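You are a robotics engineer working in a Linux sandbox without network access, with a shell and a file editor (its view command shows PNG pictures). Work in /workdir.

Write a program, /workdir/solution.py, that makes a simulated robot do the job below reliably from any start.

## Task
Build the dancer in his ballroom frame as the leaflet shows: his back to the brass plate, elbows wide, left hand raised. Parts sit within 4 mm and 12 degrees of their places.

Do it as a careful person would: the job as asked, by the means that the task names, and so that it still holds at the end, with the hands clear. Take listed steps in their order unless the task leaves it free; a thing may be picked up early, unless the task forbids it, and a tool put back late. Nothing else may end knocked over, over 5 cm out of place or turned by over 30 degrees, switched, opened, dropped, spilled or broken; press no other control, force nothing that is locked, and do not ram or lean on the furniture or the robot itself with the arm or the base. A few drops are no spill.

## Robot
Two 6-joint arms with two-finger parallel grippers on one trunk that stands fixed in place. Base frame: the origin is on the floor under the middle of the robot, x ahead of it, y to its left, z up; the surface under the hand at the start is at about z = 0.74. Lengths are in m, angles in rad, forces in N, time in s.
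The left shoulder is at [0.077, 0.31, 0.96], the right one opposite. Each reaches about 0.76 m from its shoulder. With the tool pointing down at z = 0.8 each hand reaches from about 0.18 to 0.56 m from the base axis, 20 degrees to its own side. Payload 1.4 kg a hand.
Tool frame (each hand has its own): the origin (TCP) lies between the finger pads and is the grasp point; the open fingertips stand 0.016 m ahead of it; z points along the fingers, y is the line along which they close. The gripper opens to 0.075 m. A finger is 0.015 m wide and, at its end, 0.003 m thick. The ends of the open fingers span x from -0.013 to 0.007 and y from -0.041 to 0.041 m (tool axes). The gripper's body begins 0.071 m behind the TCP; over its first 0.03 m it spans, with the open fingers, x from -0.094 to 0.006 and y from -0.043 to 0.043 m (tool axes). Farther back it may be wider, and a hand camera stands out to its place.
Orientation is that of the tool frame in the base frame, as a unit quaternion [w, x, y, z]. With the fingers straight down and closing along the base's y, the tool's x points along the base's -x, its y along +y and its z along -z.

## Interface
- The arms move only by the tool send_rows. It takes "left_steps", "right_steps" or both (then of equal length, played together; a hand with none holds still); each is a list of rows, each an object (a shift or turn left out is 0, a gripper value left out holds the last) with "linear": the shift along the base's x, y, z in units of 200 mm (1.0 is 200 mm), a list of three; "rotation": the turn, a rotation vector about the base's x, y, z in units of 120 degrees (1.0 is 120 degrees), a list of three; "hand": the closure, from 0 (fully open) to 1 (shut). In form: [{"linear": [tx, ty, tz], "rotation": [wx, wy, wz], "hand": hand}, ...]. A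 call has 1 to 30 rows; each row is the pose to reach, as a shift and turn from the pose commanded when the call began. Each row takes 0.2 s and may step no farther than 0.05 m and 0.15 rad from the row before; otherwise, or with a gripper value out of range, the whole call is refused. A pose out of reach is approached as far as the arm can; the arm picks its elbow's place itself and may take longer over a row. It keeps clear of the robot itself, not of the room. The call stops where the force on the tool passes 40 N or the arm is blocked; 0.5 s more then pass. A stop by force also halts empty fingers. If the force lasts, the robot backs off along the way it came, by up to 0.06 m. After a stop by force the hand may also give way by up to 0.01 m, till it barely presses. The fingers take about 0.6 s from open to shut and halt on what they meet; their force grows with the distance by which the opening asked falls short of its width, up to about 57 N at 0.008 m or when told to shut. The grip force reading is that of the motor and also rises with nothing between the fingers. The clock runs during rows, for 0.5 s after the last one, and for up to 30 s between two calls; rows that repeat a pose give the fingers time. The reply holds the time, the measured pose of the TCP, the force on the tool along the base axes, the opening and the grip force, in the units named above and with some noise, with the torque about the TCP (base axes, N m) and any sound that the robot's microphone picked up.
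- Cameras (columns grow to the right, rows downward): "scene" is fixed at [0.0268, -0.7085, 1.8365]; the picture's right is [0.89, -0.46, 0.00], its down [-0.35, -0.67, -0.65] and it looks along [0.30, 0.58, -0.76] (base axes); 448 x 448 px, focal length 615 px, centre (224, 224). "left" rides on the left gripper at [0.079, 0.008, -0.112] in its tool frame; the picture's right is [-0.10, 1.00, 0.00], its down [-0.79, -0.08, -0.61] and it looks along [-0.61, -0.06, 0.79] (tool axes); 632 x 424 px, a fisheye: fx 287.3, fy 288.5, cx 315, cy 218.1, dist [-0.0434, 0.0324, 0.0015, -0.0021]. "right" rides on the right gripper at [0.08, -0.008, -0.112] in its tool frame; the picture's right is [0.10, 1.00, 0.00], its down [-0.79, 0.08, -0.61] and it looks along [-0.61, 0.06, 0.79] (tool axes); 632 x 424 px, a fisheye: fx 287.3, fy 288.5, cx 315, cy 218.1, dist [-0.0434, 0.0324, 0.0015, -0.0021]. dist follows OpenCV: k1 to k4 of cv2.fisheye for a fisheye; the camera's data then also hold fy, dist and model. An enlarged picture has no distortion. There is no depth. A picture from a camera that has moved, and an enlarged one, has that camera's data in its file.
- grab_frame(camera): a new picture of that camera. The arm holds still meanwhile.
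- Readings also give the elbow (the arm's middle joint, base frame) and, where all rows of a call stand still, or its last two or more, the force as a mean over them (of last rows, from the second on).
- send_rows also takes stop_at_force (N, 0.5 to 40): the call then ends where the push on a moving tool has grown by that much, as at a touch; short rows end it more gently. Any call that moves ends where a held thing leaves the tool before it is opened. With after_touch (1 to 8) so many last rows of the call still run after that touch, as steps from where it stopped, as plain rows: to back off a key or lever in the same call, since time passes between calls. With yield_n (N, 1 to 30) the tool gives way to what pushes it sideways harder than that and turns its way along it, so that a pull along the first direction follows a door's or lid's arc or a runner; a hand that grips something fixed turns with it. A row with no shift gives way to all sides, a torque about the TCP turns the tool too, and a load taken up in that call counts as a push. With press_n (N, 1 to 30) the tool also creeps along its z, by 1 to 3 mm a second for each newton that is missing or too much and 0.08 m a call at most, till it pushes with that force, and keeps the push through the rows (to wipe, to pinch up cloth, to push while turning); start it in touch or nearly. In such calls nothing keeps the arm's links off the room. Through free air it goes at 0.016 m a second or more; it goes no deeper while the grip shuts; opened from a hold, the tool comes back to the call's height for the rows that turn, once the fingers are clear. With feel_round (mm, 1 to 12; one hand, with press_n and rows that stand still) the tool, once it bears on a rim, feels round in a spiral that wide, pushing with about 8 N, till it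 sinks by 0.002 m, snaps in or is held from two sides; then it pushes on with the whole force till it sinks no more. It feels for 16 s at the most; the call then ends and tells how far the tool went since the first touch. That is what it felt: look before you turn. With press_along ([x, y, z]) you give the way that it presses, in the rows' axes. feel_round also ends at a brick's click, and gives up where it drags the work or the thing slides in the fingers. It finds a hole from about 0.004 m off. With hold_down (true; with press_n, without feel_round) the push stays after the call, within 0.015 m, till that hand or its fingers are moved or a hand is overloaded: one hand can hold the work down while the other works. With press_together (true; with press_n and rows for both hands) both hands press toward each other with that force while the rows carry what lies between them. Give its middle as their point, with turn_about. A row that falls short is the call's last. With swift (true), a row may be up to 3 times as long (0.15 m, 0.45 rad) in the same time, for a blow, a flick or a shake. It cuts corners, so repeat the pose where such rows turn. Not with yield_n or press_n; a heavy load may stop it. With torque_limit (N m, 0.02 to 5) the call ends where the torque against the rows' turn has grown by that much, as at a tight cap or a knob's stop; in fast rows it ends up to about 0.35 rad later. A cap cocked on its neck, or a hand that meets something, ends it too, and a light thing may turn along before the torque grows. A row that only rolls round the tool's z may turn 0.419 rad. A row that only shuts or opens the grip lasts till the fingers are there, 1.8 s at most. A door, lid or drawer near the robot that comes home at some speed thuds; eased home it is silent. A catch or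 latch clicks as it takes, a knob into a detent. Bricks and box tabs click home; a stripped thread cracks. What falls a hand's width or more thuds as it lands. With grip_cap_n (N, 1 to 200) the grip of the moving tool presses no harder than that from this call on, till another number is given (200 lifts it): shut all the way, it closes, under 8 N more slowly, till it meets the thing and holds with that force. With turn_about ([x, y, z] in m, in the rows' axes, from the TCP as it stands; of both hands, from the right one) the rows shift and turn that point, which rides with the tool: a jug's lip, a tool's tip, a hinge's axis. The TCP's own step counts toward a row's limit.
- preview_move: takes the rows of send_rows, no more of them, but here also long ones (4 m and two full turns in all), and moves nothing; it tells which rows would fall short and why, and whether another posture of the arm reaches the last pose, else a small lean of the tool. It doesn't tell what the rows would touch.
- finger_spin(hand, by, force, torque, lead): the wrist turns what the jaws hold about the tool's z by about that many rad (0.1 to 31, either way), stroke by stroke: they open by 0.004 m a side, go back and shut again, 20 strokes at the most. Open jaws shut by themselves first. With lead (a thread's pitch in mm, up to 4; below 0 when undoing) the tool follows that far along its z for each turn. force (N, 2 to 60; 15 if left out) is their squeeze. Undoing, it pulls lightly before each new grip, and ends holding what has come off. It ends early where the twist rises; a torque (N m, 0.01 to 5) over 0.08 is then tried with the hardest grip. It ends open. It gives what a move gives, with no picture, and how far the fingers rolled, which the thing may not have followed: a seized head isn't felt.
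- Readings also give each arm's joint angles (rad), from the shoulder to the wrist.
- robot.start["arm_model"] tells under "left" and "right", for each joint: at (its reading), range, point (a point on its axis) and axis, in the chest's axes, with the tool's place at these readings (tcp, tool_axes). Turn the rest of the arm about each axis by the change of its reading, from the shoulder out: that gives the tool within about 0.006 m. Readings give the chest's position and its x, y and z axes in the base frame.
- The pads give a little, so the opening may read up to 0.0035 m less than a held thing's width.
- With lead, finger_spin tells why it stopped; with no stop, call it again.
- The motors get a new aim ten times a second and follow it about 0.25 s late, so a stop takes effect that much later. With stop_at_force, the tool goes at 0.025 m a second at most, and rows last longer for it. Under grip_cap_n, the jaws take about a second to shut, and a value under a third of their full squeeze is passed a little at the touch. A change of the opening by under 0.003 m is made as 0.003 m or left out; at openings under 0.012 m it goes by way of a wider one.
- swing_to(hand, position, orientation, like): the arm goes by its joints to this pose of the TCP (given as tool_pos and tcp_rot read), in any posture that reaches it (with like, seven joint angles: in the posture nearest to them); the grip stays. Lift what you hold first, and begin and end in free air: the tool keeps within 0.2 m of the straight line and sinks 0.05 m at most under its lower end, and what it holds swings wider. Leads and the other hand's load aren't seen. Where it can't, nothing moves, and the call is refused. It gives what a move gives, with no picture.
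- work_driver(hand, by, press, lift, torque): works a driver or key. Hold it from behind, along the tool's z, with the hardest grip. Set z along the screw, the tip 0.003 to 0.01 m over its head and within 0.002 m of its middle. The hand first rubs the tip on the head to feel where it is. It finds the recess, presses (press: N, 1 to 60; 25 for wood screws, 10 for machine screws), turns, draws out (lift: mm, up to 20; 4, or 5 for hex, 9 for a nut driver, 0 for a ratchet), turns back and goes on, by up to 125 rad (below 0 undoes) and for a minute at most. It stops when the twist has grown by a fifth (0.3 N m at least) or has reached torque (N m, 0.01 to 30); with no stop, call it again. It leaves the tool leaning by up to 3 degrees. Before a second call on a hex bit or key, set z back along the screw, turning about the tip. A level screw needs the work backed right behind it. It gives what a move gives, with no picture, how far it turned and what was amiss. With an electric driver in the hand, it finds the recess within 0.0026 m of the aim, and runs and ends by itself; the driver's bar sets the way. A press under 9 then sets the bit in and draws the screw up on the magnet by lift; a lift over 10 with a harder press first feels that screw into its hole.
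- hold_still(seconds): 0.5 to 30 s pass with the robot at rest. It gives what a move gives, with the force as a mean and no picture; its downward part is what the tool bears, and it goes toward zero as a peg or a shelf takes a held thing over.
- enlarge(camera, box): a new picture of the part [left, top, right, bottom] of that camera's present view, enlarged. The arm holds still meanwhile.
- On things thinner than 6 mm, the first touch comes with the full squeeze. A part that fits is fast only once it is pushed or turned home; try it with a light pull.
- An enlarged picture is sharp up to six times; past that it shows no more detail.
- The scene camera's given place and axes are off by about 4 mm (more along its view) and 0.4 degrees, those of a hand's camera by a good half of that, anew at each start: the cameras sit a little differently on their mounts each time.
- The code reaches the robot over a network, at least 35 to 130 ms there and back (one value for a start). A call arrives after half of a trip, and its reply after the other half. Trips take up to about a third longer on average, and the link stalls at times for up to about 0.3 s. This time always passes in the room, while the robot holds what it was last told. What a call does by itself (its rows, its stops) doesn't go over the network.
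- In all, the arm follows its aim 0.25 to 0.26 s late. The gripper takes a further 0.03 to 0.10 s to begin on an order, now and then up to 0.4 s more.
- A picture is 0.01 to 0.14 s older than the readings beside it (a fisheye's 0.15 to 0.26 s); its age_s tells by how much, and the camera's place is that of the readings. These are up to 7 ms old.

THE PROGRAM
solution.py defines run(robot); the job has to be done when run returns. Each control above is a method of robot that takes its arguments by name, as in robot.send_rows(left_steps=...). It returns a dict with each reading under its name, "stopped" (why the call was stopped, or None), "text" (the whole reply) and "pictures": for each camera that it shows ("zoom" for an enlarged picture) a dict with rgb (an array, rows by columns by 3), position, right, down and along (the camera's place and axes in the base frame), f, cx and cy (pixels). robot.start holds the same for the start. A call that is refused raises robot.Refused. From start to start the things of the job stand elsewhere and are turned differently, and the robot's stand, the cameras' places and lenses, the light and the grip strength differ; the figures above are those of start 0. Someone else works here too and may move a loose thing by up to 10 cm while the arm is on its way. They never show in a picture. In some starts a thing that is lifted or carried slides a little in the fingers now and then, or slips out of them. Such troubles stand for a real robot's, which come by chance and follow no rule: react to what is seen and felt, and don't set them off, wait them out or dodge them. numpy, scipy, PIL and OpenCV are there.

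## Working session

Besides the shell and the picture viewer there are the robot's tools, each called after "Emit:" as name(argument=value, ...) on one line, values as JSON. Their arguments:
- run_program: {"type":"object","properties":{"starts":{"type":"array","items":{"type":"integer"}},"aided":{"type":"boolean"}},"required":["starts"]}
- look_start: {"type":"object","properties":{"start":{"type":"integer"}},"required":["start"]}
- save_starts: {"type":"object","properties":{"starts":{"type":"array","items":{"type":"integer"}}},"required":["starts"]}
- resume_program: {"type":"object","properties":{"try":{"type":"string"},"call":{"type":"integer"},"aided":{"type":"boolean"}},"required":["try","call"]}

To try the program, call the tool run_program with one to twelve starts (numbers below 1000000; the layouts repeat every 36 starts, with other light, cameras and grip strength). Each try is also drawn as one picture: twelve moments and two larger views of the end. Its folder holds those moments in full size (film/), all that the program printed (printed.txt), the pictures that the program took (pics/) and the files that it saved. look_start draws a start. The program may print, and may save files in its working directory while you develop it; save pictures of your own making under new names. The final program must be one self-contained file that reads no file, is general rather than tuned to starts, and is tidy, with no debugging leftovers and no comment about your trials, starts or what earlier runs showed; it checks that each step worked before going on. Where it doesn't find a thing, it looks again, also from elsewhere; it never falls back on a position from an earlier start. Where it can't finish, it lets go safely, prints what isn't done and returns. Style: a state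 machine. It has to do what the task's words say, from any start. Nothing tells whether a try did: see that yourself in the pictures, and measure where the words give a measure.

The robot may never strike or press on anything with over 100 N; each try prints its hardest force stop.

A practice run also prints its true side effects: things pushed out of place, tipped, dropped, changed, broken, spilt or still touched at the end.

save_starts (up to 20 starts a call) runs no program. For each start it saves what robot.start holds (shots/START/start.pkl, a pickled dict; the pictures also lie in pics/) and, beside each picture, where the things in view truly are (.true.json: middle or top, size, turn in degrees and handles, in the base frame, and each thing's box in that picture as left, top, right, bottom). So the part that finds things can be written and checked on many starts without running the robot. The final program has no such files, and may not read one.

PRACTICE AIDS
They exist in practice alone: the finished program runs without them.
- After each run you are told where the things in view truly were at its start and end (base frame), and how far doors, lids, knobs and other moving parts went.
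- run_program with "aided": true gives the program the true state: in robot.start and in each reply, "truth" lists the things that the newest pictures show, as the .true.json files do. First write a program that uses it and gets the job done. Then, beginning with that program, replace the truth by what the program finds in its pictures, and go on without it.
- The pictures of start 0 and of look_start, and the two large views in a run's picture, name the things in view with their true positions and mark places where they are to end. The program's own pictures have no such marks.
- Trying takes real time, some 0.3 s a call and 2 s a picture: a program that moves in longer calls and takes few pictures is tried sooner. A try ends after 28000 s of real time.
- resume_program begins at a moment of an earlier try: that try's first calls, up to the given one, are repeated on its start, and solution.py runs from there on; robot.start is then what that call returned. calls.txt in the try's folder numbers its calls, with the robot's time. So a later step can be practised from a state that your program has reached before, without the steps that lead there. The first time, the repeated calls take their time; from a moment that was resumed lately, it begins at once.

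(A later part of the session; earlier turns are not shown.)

View /workdir/pics/t.png

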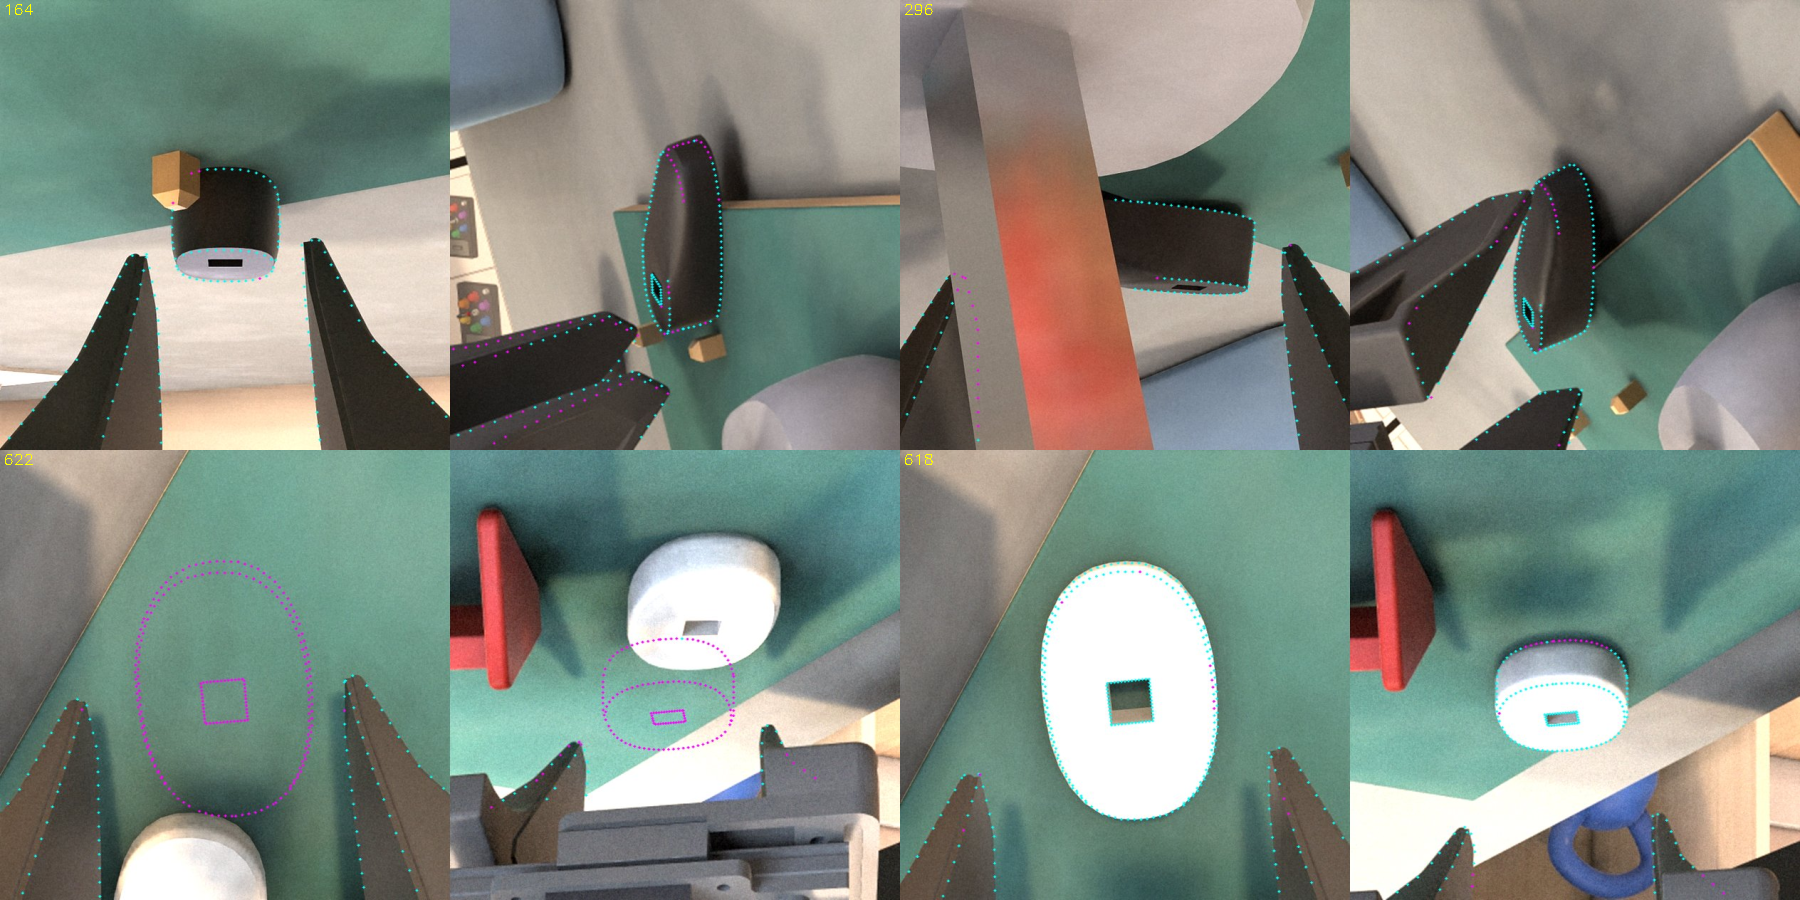

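```bash
cd /workdir/dev; wc *.py | tail -50; cat l_job.py
```

```text
    26     57   3065 m_arm.py
    15     36   1047 m_body.py
    19     61   1719 m_chest.py
    29     78   2045 m_grip.py
    13     24   1265 m_pelvis.py
    30     64   2791 m_rest.py
    19     33   2060 m_rest2.py
    27     63   1988 m_room.py
    16     36   1394 m_scap.py
     8     16    630 m_shoe.py
    17     56   1019 mod.py
   118   1059   8360 p1.py
    15     78   1056 pc.py
    23     66   1198 s1.py
     8     35    518 s2.py
    51    172   3048 sfit.py
    11     43    764 sheet.py
     5     19    291 show.py
    25    115   1583 sm.py
    22    107   1388 sv.py
    19     77   1536 t1.py
    16     52   1023 t10.py
    17     43    881 t11.py
    13     65    702 t12.py
    23     51   1270 t13.py
     8     15    486 t14.py
    35     69   1798 t15.py
     5     16    319 t16.py
    21     55    906 t17.py
    23     87   1503 t18.py
    17     50   1290 t19.py
    21     61   1391 t2.py
    18     62    964 t20.py
    39    115   1783 t21.py
    25     85   1160 t22.py
    13     44    655 t23.py
     8     24    723 t24.py
    65    209   3393 t25.py
    11     48    548 t3.py
     9     25    408 t4.py
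    49    210   3452 t5.py
     9     34    595 t6.py
     7     36    277 t7.py
     9     28    349 t8.py
    31     86   1876 t9.py
    15     49    647 tab.py
    13     30    706 u1.py
    36    114   2193 viz.py
     7     38    594 vs.py
  4462  25393 252097 total
from k_plan import *


# ---------------------------------------------------------------- the job

MOST_SETBACKS, MOST_GRIPS, MOST_SEARCHES, MOST_REVIEWS = 15, 20, 3, 4    # for one step; the reviews for the whole job
LIGHT_GRIP = 6    # N
TILTS = np.array([(0, 0, 0), (1, 0, 0), (-1, 0, 0), (0, 1, 0), (0, -1, 0), (0, 0, 0)]) * 1.5 * DEG


class Job:
    """A state machine. Each state does one thing, checks it, and gives the next state."""

    def __init__(self, robot):
        self.room = Room(robot)
        self.finder, self.planner = Finder(self.room), Planner(self.room)
        self.built, self.part, self.plan = {}, None, None
        self.at_peg, self.reviewed, self.reviews = False, False, 0
        self.take_up(STEPS[0])

    def run(self):
        state = self.survey
        while state:
            state = self.advance(state)

    def advance(self, state):
        try:
            return state()
        except (Setback, ArithmeticError, LookupError, ValueError) as setback:
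            print(f'{self.step.name}: {setback}')
            if not isinstance(setback,Setback): import traceback,sys;traceback.print_exc(file=sys.stdout) #DBG
            self.setbacks += 1
            return self.recover if self.setbacks <= MOST_SETBACKS else self.finish

    # ------------------------------------------------------------ helpers

    @property
    def arm(self):
        return self.plan.arm

    @property
    def bearer(self):
        return self.built.get(self.step.bearer, self.room.plinth)

    @property
    def seat(self):
        return self.bearer.pose @ self.plan.goal

    @property
    def depth(self):
        """How far the mouth of the hole is below the tip of the peg."""
        return self.step.length - self.off_seat()[2]

    def take_up(self, step):
        self.step, self.avoid = step, []
        self.setbacks = self.grips = self.searches = self.looks = self.tamps = 0

    def tool_at(self, height, aside=0, turned=(0, 0, 0)):
        """The tool's pose in which the held part is that high above its seat."""
        return self.seat @ pose(turn(turned), height * EZ + aside) @ inverse(self.part.T)

    def off_seat(self):
        """How the part is shifted and turned from its seat."""
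        return twist(inverse(self.seat) @ self.part.pose)

    def has_slid(self):
        shift, angle = gap(inverse(self.part.T), self.plan.hold)
        return shift > 3.5 * MM or angle > 7 * DEG

    def take_stock(self, arm):
        before = self.room.plinth.pose
        self.finder.take_stock(arm, [])
        shift, angle = gap(before, self.room.plinth.pose)
        if shift > 10 * MM or angle > 6 * DEG:
            raise Setback('the plinth has moved')

    def go(self, tool):
        """Takes the working hand to a pose; it looks around before it leaves the open.
        Where it doesn't get there, its grip stays among those to avoid."""
        arm, other = self.arm, self.arm.other
        crossed = (tool - other.tool)[1, 3] * BASE[arm.side][1] < 0
        if not other.held and gap(arm.tool, tool)[0] > 0.1 and (crossed or gap(other.tool, tool)[0] < 0.22):
            self.room.dismiss(other)
        self.avoid.append((arm, self.plan.hold))
        self.room.travel(arm, tool, make_way=not other.held)
        self.avoid.pop()
        self.take_stock(arm)
        arm.home_in(tool, 2.5 * MM)

    def watch(self, points, work, dislike=None):
        """Sets the other arm's camera to see the points, best from across the working arm's view."""
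        room, watcher = self.room, self.arm.other
        own = unit((work[0] @ self.arm.camera)[:3, 3] - points.mean(0))
        dislike = dislike or (lambda ways: 4 * (ways @ own) ** 2 + 2 * np.abs(ways[:, 2] - 0.4))
        if room.visit(watcher, points, 0.26, dislike, work, self.part):
            self.take_stock(watcher)
        else:
            room.park(watcher)

    def watch_part(self, work, dislike=None):
        self.watch(apply(self.part.pose, self.part.shape.skin(self.part.shape.radius / 2)[0]), work, dislike)

    def look(self, point, width):
        """Enlarged pictures of a place from each hand that faces it."""
        return [self.room.snap(arm, point, width) for arm in self.room.arms if arm.faces(point)]

    def look_at_part(self):
        return self.look(self.part.middle, 2.2 * self.part.shape.radius + 30 * MM)

    def near_peg(self, play):
        """The parts of the figure around the peg. They may have given way by the play, where they were touched."""
        tip = apply(self.seat, self.step.length * EZ)
        near = [thing for thing in self.built.values() if thing is self.bearer or np.linalg.norm(thing.middle - tip) < 0.08]
        for thing in near:
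            self.room.belief.loosen(thing, thing.scatter(play, 0.4 * play, 30 * play, 10 * play))
        return near

    def look_at_peg(self, reach, play=0.0):
        """Learns how the held part stands to the figure."""
        room, part = self.room, self.part
        points = np.concatenate([apply(part.pose, part.shape.hull), [apply(self.seat, (self.step.length - 0.03) * EZ)]])
        middle = (points.min(0) + points.max(0)) / 2
        pictures = self.look(middle, 2 * np.linalg.norm(points - middle, axis=1).max() + 25 * MM)
        room.belief.loosen(part, part.scatter(0.2 * reach, 0.05 * reach, 2 * reach, 6 * reach, self.arm.tool[:3, 1]))
        room.belief.loosen(room.plinth, room.plinth.scatter(0.1 * reach, 0, 0, reach))
        verdict = room.observe(pictures, [part, room.plinth] + self.near_peg(play) + self.arm.fingers, reach)
        print('   peg',len(pictures),' '.join(f'{t.kind[:6]}:{v:.2f}' for t,v in verdict.items() if v is not None),'off',self.off_seat()*1000,'hold',twist(inverse(self.plan.hold)@inverse(part.T))*1000) #DBG
        if min(verdict[part] or 0, verdict[self.bearer] or 0) < 0.35:
            raise Setback('the part or its peg is not where it should be')

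    def look_from_both_sides(self, points, distance):
        """Sets both cameras to see the points, from other sides than the present ones."""
        room, middle = self.room, points.mean(0)
        earlier = [unit((arm.tool @ arm.camera)[:3, 3] - middle) for arm in room.arms]
        for arm in room.arms:
            if room.visit(arm, points, distance, lambda ways: 2 * np.abs(ways[:, 2] - 0.35) + crowding(ways, earlier, 0.9), subject=self.part):
                earlier.append(unit((arm.tool @ arm.camera)[:3, 3] - middle))
                self.finder.take_stock(arm, [])

    def feel(self, aside, yaw):
        """Presses the part gently on the peg's tip; gives how deep it got."""
        for force in (1, 2):
            self.arm.press_down(self.tool_at(self.step.length - 2 * MM, aside, yaw * EZ), force, (6 + 4 * force) * MM)
            print('   feel',aside[:2]*1000,'%.1f'%(yaw/DEG),force,(self.off_seat()-np.r_[0,0,self.step.length,0,0,0])*1000) #DBG
            if not 3.3 * MM < self.depth < ON_PEG:
                break
        return self.depth

    def threaded(self):
        """Whether the hole has found the peg; where it feels so, a look has to bear that out."""
        if self.depth < ON_PEG:
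            return False
        self.look_at_peg(4 * MM, 1 * MM)
        return self.depth >= ON_PEG - 0.5 * MM

    def sunk(self):
        """How deep the part sits on the step's peg, in whatever way; nothing if it is elsewhere."""
        x, y, z = apply(inverse(self.bearer.pose @ self.step.seat), self.part.pose[:3, 3])
        return max(self.step.length - z, 0) if np.hypot(x, y) < 8 * MM and z > -5 * MM else 0

    def close_on(self, arm, part, hold):
        """Shuts the fingers; tells whether they met the part."""
        arm.grip(0)
        print('   width %.1f %.1f'%(self.plan.width*1000,arm.opening*1000),'miss',twist(inverse(part.pose@hold)@arm.tool)*1000) #DBG
        if not max(self.plan.width - 6 * MM, EMPTY) < arm.opening < self.plan.width + 3 * MM:
            return False
        miss = apply(inverse(arm.tool), (part.pose @ hold)[:3, 3]) * [1, 0, 1]
        arm.held = part
        self.room.assume(part, arm.tool @ pose(position=miss) @ inverse(hold), arm.hand)
        return True

    def let_go(self, arm, wider):
        arm.held = None
        arm.grip(arm.opening + 1.5 * MM + wider)
        ways = np.array([backed(arm.tool, distance) for distance in np.linspace(BACK_OFF, BACK_OFF / 2, 5)])
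        arm.glide(ways[np.append(slack(arm.hand.joints(ways[:-1])) > 0.02, True).argmax()], 8 * MM)

    # ------------------------------------------------------------ states

    def survey(self):
        self.finder.survey()
        return self.seek if self.finder.missing else self.choose

    def choose(self):
        """Takes up the leaflet's next step, with the part that is easiest to bring."""
        step = next((step for step in STEPS if step.name not in self.built), None)
        self.part = self.plan = None
        if step is None:
            return self.finish if self.reviewed or self.reviews >= MOST_REVIEWS else self.review
        if step is not self.step:
            self.take_up(step)
        loose = [part for part in self.room.loose if part.kind == step.kind]
        if not loose or self.room.lost or self.finder.plinth_lost:
            return self.seek
        plans = list(filter(None, [self.planner.plan(part, step, self.bearer, self.avoid) for part in loose]))
        if not plans:
            raise Setback('no hand can take the part')
        self.plan = min(plans, key=lambda plan: plan.cost)
        self.part = self.plan.part
        return self.approach

    def decide(self):
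        """Plans the part's next move from where it is now."""
        plan = self.planner.plan(self.part, self.step, self.bearer, self.avoid)
        if plan is None:
            raise Setback('no way is known to bring the part to its peg')
        self.plan = plan
        if self.grips > MOST_GRIPS:
            return self.finish
        if self.arm.held is not self.part:
            return self.approach
        return {'seat': self.carry, 'table': self.put_down, 'air': self.offer}[plan.way]

    def approach(self):
        """Brings the open hand before the part, and looks at it closely."""
        room, arm, part = self.room, self.arm, self.part
        tool = part.pose @ self.plan.hold
        room.withdraw(arm)
        arm.grip(self.plan.opening)
        self.go(backed(tool, BACK_OFF))
        if not room.holder(part):
            self.watch_part([tool, backed(tool, BACK_OFF), shifted(tool, LIFT * EZ)])
        if not self.finder.examine(part, self.look_at_part(), variants(part.kind)):
            self.part = part if room.holder(part) else room.remove(part)
            raise Setback('the part is not where it was')
        shift, angle = gap(tool, part.pose @ self.plan.hold)
        if shift < 6 * MM and angle < 10 * DEG:
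            return self.take
        self.grips += 0.5
        return self.decide

    def take(self):
        """Closes the fingers on the part, and frees it from the table or from the other hand."""
        room, arm, part, plan = self.room, self.arm, self.part, self.plan
        giver = room.holder(part)
        self.grips += 1
        self.avoid.append((arm, plan.hold))
        arm.home_in(backed(part.pose @ plan.hold, 16 * MM), 2 * MM)
        room.observe(self.look_at_part(), [part] + arm.fingers, 3 * MM)
        arm.home_in(backed(part.pose @ plan.hold, 16 * MM), 2 * MM)
        arm.glide(part.pose @ plan.hold, 4 * MM, free=False)
        if not self.close_on(arm, part, plan.hold):
            self.let_go(arm, max(plan.opening - arm.opening, 6 * MM))
            raise Setback('the fingers missed the part')
        if giver:
            self.let_go(giver, 8 * MM)
        else:
            arm.glide(shifted(arm.tool, (LIFT + self.sunk()) * EZ), 5 * MM)
        return self.gauge

    def gauge(self):
        """Measures how the part sits in the fingers."""
        part = self.part
        if not self.arm.other.faces(part.middle):
            self.watch_part([self.arm.tool])
        pictures = self.look_at_part()
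        seen = self.finder.examine(part, pictures, variants(part.kind))
        if seen and part.kind in ROUND and hole_turn(part.shape, part.pose, pictures) is None:
            self.watch_part([self.arm.tool], lambda ways: 6 * (0.8 - np.abs(ways @ part.pose[:3, 2])).clip(0))
            seen = self.finder.examine(part, self.look_at_part(), variants(part.kind))
        if not seen:
            raise Setback('the part is not to be seen in the fingers')
        return self.decide

    def put_down(self):
        """Sets the part on a free place of the table."""
        room, arm, part = self.room, self.arm, self.part
        self.go(shifted(self.plan.goal, LIFT * EZ) @ inverse(part.T))
        room.belief.loosen(part, part.scatter(*GRIP_PLAY, arm.tool[:3, 1]))
        room.observe(self.look_at_part(), [part] + arm.fingers, 4 * MM)
        arm.glide(shifted(self.plan.goal, (self.plan.release + 4 * MM) * EZ) @ inverse(part.T))
        arm.glide(shifted(self.plan.goal, (self.plan.release - 1.5 * MM) * EZ) @ inverse(part.T), 2 * MM, free=False)
        print('   down',twist(inverse(self.plan.goal)@part.pose)*1000) #DBG
        room.assume(part, self.plan.goal, room.mat_near(part.middle))
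        self.let_go(arm, 11 * MM)
        return self.decide if part.kind == self.step.kind and self.step.name not in self.built else self.choose

    def offer(self):
        """Holds the part out for the other hand."""
        self.grips += 0.5
        self.room.dismiss(self.arm.other)
        self.go(self.plan.goal @ inverse(self.part.T))
        return self.decide

    def carry(self):
        """Brings the part above its peg."""
        step, plan = self.step, self.plan
        if plan.goal[2, 2] < 0:
            plan.goal, plan.hold = plan.goal @ RING_FLIP, RING_FLIP @ plan.hold
            self.room.assume(self.part, self.part.pose @ RING_FLIP, self.arm.hand)
        self.go(self.tool_at(step.length + STAND_OFF))
        work = [self.tool_at(step.length + h) for h in (3 * MM, STAND_OFF)] + [backed(self.tool_at(plan.release), d) for d in (0, BACK_OFF)]
        self.watch(apply(self.seat, np.concatenate([ring(square(0.006), step.length + h) for h in (-0.006, 0.002, 0.008)])), work)
        self.look_at_peg(6 * MM)
        return self.gauge if self.has_slid() else self.align

    def align(self):
        """Brings the hole just above the peg's tip, till a look no longer tells anything new."""
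        self.at_peg = True
        for height in (9 * MM, 3.5 * MM, 3.5 * MM, 3.5 * MM):
            self.arm.glide(self.tool_at(self.step.length + height), 5 * MM)
            before = self.off_seat()
            print('   glided',before*1000) #DBG
            self.look_at_peg(3 * MM)
            news = self.off_seat() - before
            if height < 5 * MM and np.linalg.norm(news[:3]) < 0.7 * MM and np.linalg.norm(news[3:]) < 2 * DEG:
                break
        return self.thread

    def thread(self):
        """Lowers the hole over the peg's tip. Where the part lands on the tip, it feels around for the hole;
        where the tip enters but the square doesn't, it turns the part a little each way."""
        arm, length = self.arm, self.step.length
        for radius, turns in ((2 * MM, 3), (3.2 * MM, 8), (1.5 * MM, 8)):
            arm.home_in(self.tool_at(length + 3.5 * MM), 1.2 * MM, 3 * MM)
            arm.glide(self.tool_at(length - 6.5 * MM), 1.5 * MM, free=False)
            print('   tap',(self.off_seat()-np.r_[0,0,self.step.length,0,0,0])*1000) #DBG
            if self.threaded():
                return self.lower
            places, depths = np.append([np.zeros(3)], ring(oval(radius, radius, count=9 if radius > 2 * MM else 6), 0), 0), []
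            for aside in places:
                depths.append(self.feel(aside, 0))
                if depths[-1] > min(min(depths) + 1.4 * MM, 3 * MM):
                    break
            for yaw in np.outer((1, -1), np.arange(1, turns + 1)).ravel() * 1.5 * DEG:
                if self.threaded():
                    return self.lower
                self.feel(places[np.argmax(depths)], yaw)
            if self.threaded():
                return self.lower
            arm.glide(self.tool_at(length + 3.5 * MM), 3 * MM)
            self.look_at_peg(4 * MM, 1 * MM)
        self.avoid.append((arm, self.plan.hold))
        raise Setback('the hole does not find the peg')

    def lower(self):
        """Guides the part down its peg in a light grip, in which it can set itself straight, and lets go.
        Where the part sticks, it is pressed and rocked."""
        room, arm, part, plan = self.room, self.arm, self.part, self.plan
        off = self.off_seat()
        if np.linalg.norm(off[:2]) > 3.5 * MM:
            raise Setback('the part went beside its peg')
        part.put(self.seat @ untwist(off * [0, 0, 1, 1, 1, 0]), arm.hand)
        arm.grip(0, LIGHT_GRIP)
        print('   light %.1f %.1f'%(arm.opening*1000,arm.robot.last[arm.side+'_gripper_force'])) #DBG
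        for tilt in TILTS:
            while (height := self.off_seat()[2]) > plan.release + 1 * MM:
                aim = max(height - 18 * MM, plan.release - 4 * MM)
                arm.glide(self.tool_at(aim), 4 * MM, free=False)
                print('   lowered',self.off_seat()*1000) #DBG
                if self.off_seat()[2] > (height + max(aim, 0)) / 2:
                    break
            if (height := self.off_seat()[2]) < plan.release + 1.5 * MM:
                break
            arm.press_down(self.tool_at(height, turned=tilt), 2.5, height - plan.release + 8 * MM)
            print('   pressed',self.off_seat()*1000) #DBG
        arm.glide(self.tool_at(max(self.off_seat()[2] - 1 * MM, 0)), 4 * MM, free=False)
        slides = np.arange(3 * MM, min(off[2] - self.off_seat()[2] + 3 * MM, 20 * MM), 3 * MM)
        self.finder.examine(part, self.look_at_part(), pose(position=np.outer(slides, EZ)))
        print('   before letting go',self.off_seat()*1000) #DBG
        if self.depth < ON_PEG - 1.5 * MM:
            raise Setback('the part has slid in the fingers instead of down its peg')
        room.assume(part, self.seat, room.plinth)
        self.looks = self.tamps = 0
        self.let_go(arm, 6 * MM)
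        return self.verify

    def verify(self):
        """Checks that the part sits on its seat; if in doubt, it looks again from elsewhere."""
        room, part, length = self.room, self.part, self.step.length
        room.belief.loosen(room.plinth, room.plinth.scatter(1.5 * MM, 0, 0, 0.02))
        self.near_peg(1 * MM)
        figure, reach = [room.plinth] + list(self.built.values()), length * bool(self.looks)
        room.assume(part, self.seat, room.plinth)
        if self.looks or not any(arm.faces(part.middle) for arm in room.arms):
            self.look_from_both_sides(apply(self.seat, part.shape.skin(part.shape.radius / 2)[0]), 0.22)
        pictures = self.look(part.middle + reach / 2 * EZ, 2.2 * part.shape.radius + reach + 45 * MM)
        room.observe(pictures, figure, 5 * MM)
        moves = [pose(position=height * EZ) for height in np.arange(0, max(reach, 9 * MM), 4 * MM)]
        moves += [pose(turn(axis * angle), (length - 2 * MM) * EZ) for axis in around(angles=range(0, 360, 45)) for angle in (0.2, 0.5) if reach]
        seen = self.finder.examine(part, pictures, moves)
        off = self.off_seat()
        aside, turned = np.linalg.norm(off[:2]), np.linalg.norm(off[3:])
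        print('   verify',seen,off*1000) #DBG
        if seen and aside < 3 * MM and turned < 10 * DEG and -4 * MM < off[2] < 2.5 * MM:
            part.put(shifted(self.seat, off[2] * EZ), room.plinth)
            room.belief.restart(part, part.scatter(*SEAT_PLAY))
            room.observe(pictures, figure + [part], 2 * MM)
            print('   seated',self.off_seat()*1000,'on plinth',twist(part.T)*1000) #DBG
            self.built[self.step.name], self.at_peg, self.reviewed = part, False, False
            return self.choose
        self.looks += 1
        if self.looks < (2 if seen else 3):
            return self.verify
        if seen and aside < 4 * MM and turned < 20 * DEG and self.depth > 3 * MM and self.tamps < 2:
            return self.tamp
        self.at_peg = False
        if seen:
            room.assume(part, part.pose, room.table)
        else:
            self.part = room.remove(part)
        raise Setback('the part does not sit on its seat')

    def tamp(self):
        """Pushes a part that has stuck on its peg down with the shut fingertips."""
        room, part, height = self.room, self.part, max(self.off_seat()[2], 0)
        self.looks, self.tamps = 1, self.tamps + 1
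        if found := self.planner.tamping(part, height):
            arm = self.plan.arm = found[0]
            touch = found[1]
            room.withdraw(arm)
            arm.grip(0, LIGHT_GRIP)
            before = [backed(shifted(part.pose @ touch, 5 * MM * EZ), distance) for distance in (0, BACK_OFF)]
            self.go(before[1])
            self.watch_part(before)
            for distance in (12 * MM, 0):
                room.observe(self.look_at_part(), [part, room.plinth] + self.near_peg(0) + arm.fingers, 4 * MM)
                arm.home_in(backed(shifted(part.pose @ touch, 5 * MM * EZ), distance), 1 * MM, 4 * MM)
            arm.glide(shifted(part.pose @ touch, -(height + self.tamps * 2 * MM) * EZ), 1.5 * MM, free=False)
            print('   tamped',twist(inverse(part.pose)@arm.tool@inverse(touch))*1000,height*1000) #DBG
            arm.glide(before[0], 3 * MM, free=False)
            arm.glide(before[1])
        return self.verify

    def review(self):
        """Looks the figure over, and takes up again the steps whose parts have come off."""
        room = self.room
        self.reviews += 1
        figure = [room.plinth] + list(self.built.values())
        points = np.concatenate([apply(thing.pose, thing.shape.hull[::6]) for thing in figure[-10:]])
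        self.look_from_both_sides(points, 0.3)
        middle = (points.min(0) + points.max(0)) / 2
        verdict = room.observe(self.look(middle, 2 * np.linalg.norm(points - middle, axis=1).max() + 0.04), figure, 5 * MM, 100)
        print('   review',' '.join(f'{t.kind[:12]}:{v:.2f}' for t,v in verdict.items() if v is not None)) #DBG
        self.reviewed = True
        for step in reversed(STEPS):
            part = self.built.get(step.name)
            if part and (verdict[part] or 1) < 0.25 and not any(later.name in self.built and later.locks(step) for later in STEPS):
                print(f'the {step.name} has come off')
                room.remove(self.built.pop(step.name))
        return self.choose

    def recover(self):
        """Frees the hands after a setback, and finds out what they still hold."""
        room = self.room
        if room.plinth is None:
            return self.survey if self.finder.missing == KIT else self.choose
        for arm in room.arms:
            if arm.held:
                arm.grip(0)
            if arm.held and arm.opening < EMPTY:
                part, arm.held = arm.held, None
                if self.at_peg:
                    room.assume(part, self.seat, room.plinth)
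                else:
                    self.part = room.remove(part)
            elif arm.held and self.at_peg:
                arm.glide(shifted(arm.tool, max(self.depth + STAND_OFF, 0) * EZ), 3 * MM, free=False)
                self.at_peg = False
        holder = self.part and room.holder(self.part)
        for arm in room.arms:
            room.withdraw(arm)
            if arm is not holder and not self.at_peg:
                room.dismiss(arm)
        if self.at_peg:
            return self.verify
        if holder:
            self.finder.look_at_plinth(holder.other)
            self.plan.arm = holder
            return self.gauge if self.setbacks % 3 and not self.finder.plinth_lost else self.set_aside
        return self.review if self.built and self.setbacks % 4 == 0 else self.choose

    def set_aside(self):
        """Puts the part down, to begin its step afresh."""
        self.plan = self.planner.leave(self.part) or self.plan
        return self.put_down if self.plan.way == 'table' else self.gauge

    def seek(self):
        """Looks for what has gone astray: first around where it was last, then all over the table."""
        room, finder = self.room, self.finder
        places = [apply(inverse(room.table.T), place)[:2] for place in room.lost] + [np.zeros(2)] * finder.plinth_lost
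        for place in places:
            if finder.missing or finder.plinth_lost:
                finder.comb(place - 0.14, place + 0.14)
        if finder.missing or finder.plinth_lost:
            self.searches += 1
            finder.comb(*WHOLE_AREA)
        room.lost = []
        return self.choose if self.searches < MOST_SEARCHES or not (finder.missing or finder.plinth_lost) else self.finish

    def finish(self):
        """Leaves the hands empty and clear, and tells what isn't done."""
        room = self.room
        for arm in room.arms * 2:
            try:
                if arm.held and arm.opening > EMPTY and (plan := self.planner.leave(arm.held)):
                    self.part, self.plan = arm.held, plan
                    self.put_down()
                room.dismiss(arm)
            except Setback as setback:
                print(f'while clearing the hands: {setback}')
        undone = [step.name for step in STEPS if step.name not in self.built]
        print('Not done: ' + ', '.join(undone) if undone else 'The dancer is built.')
```

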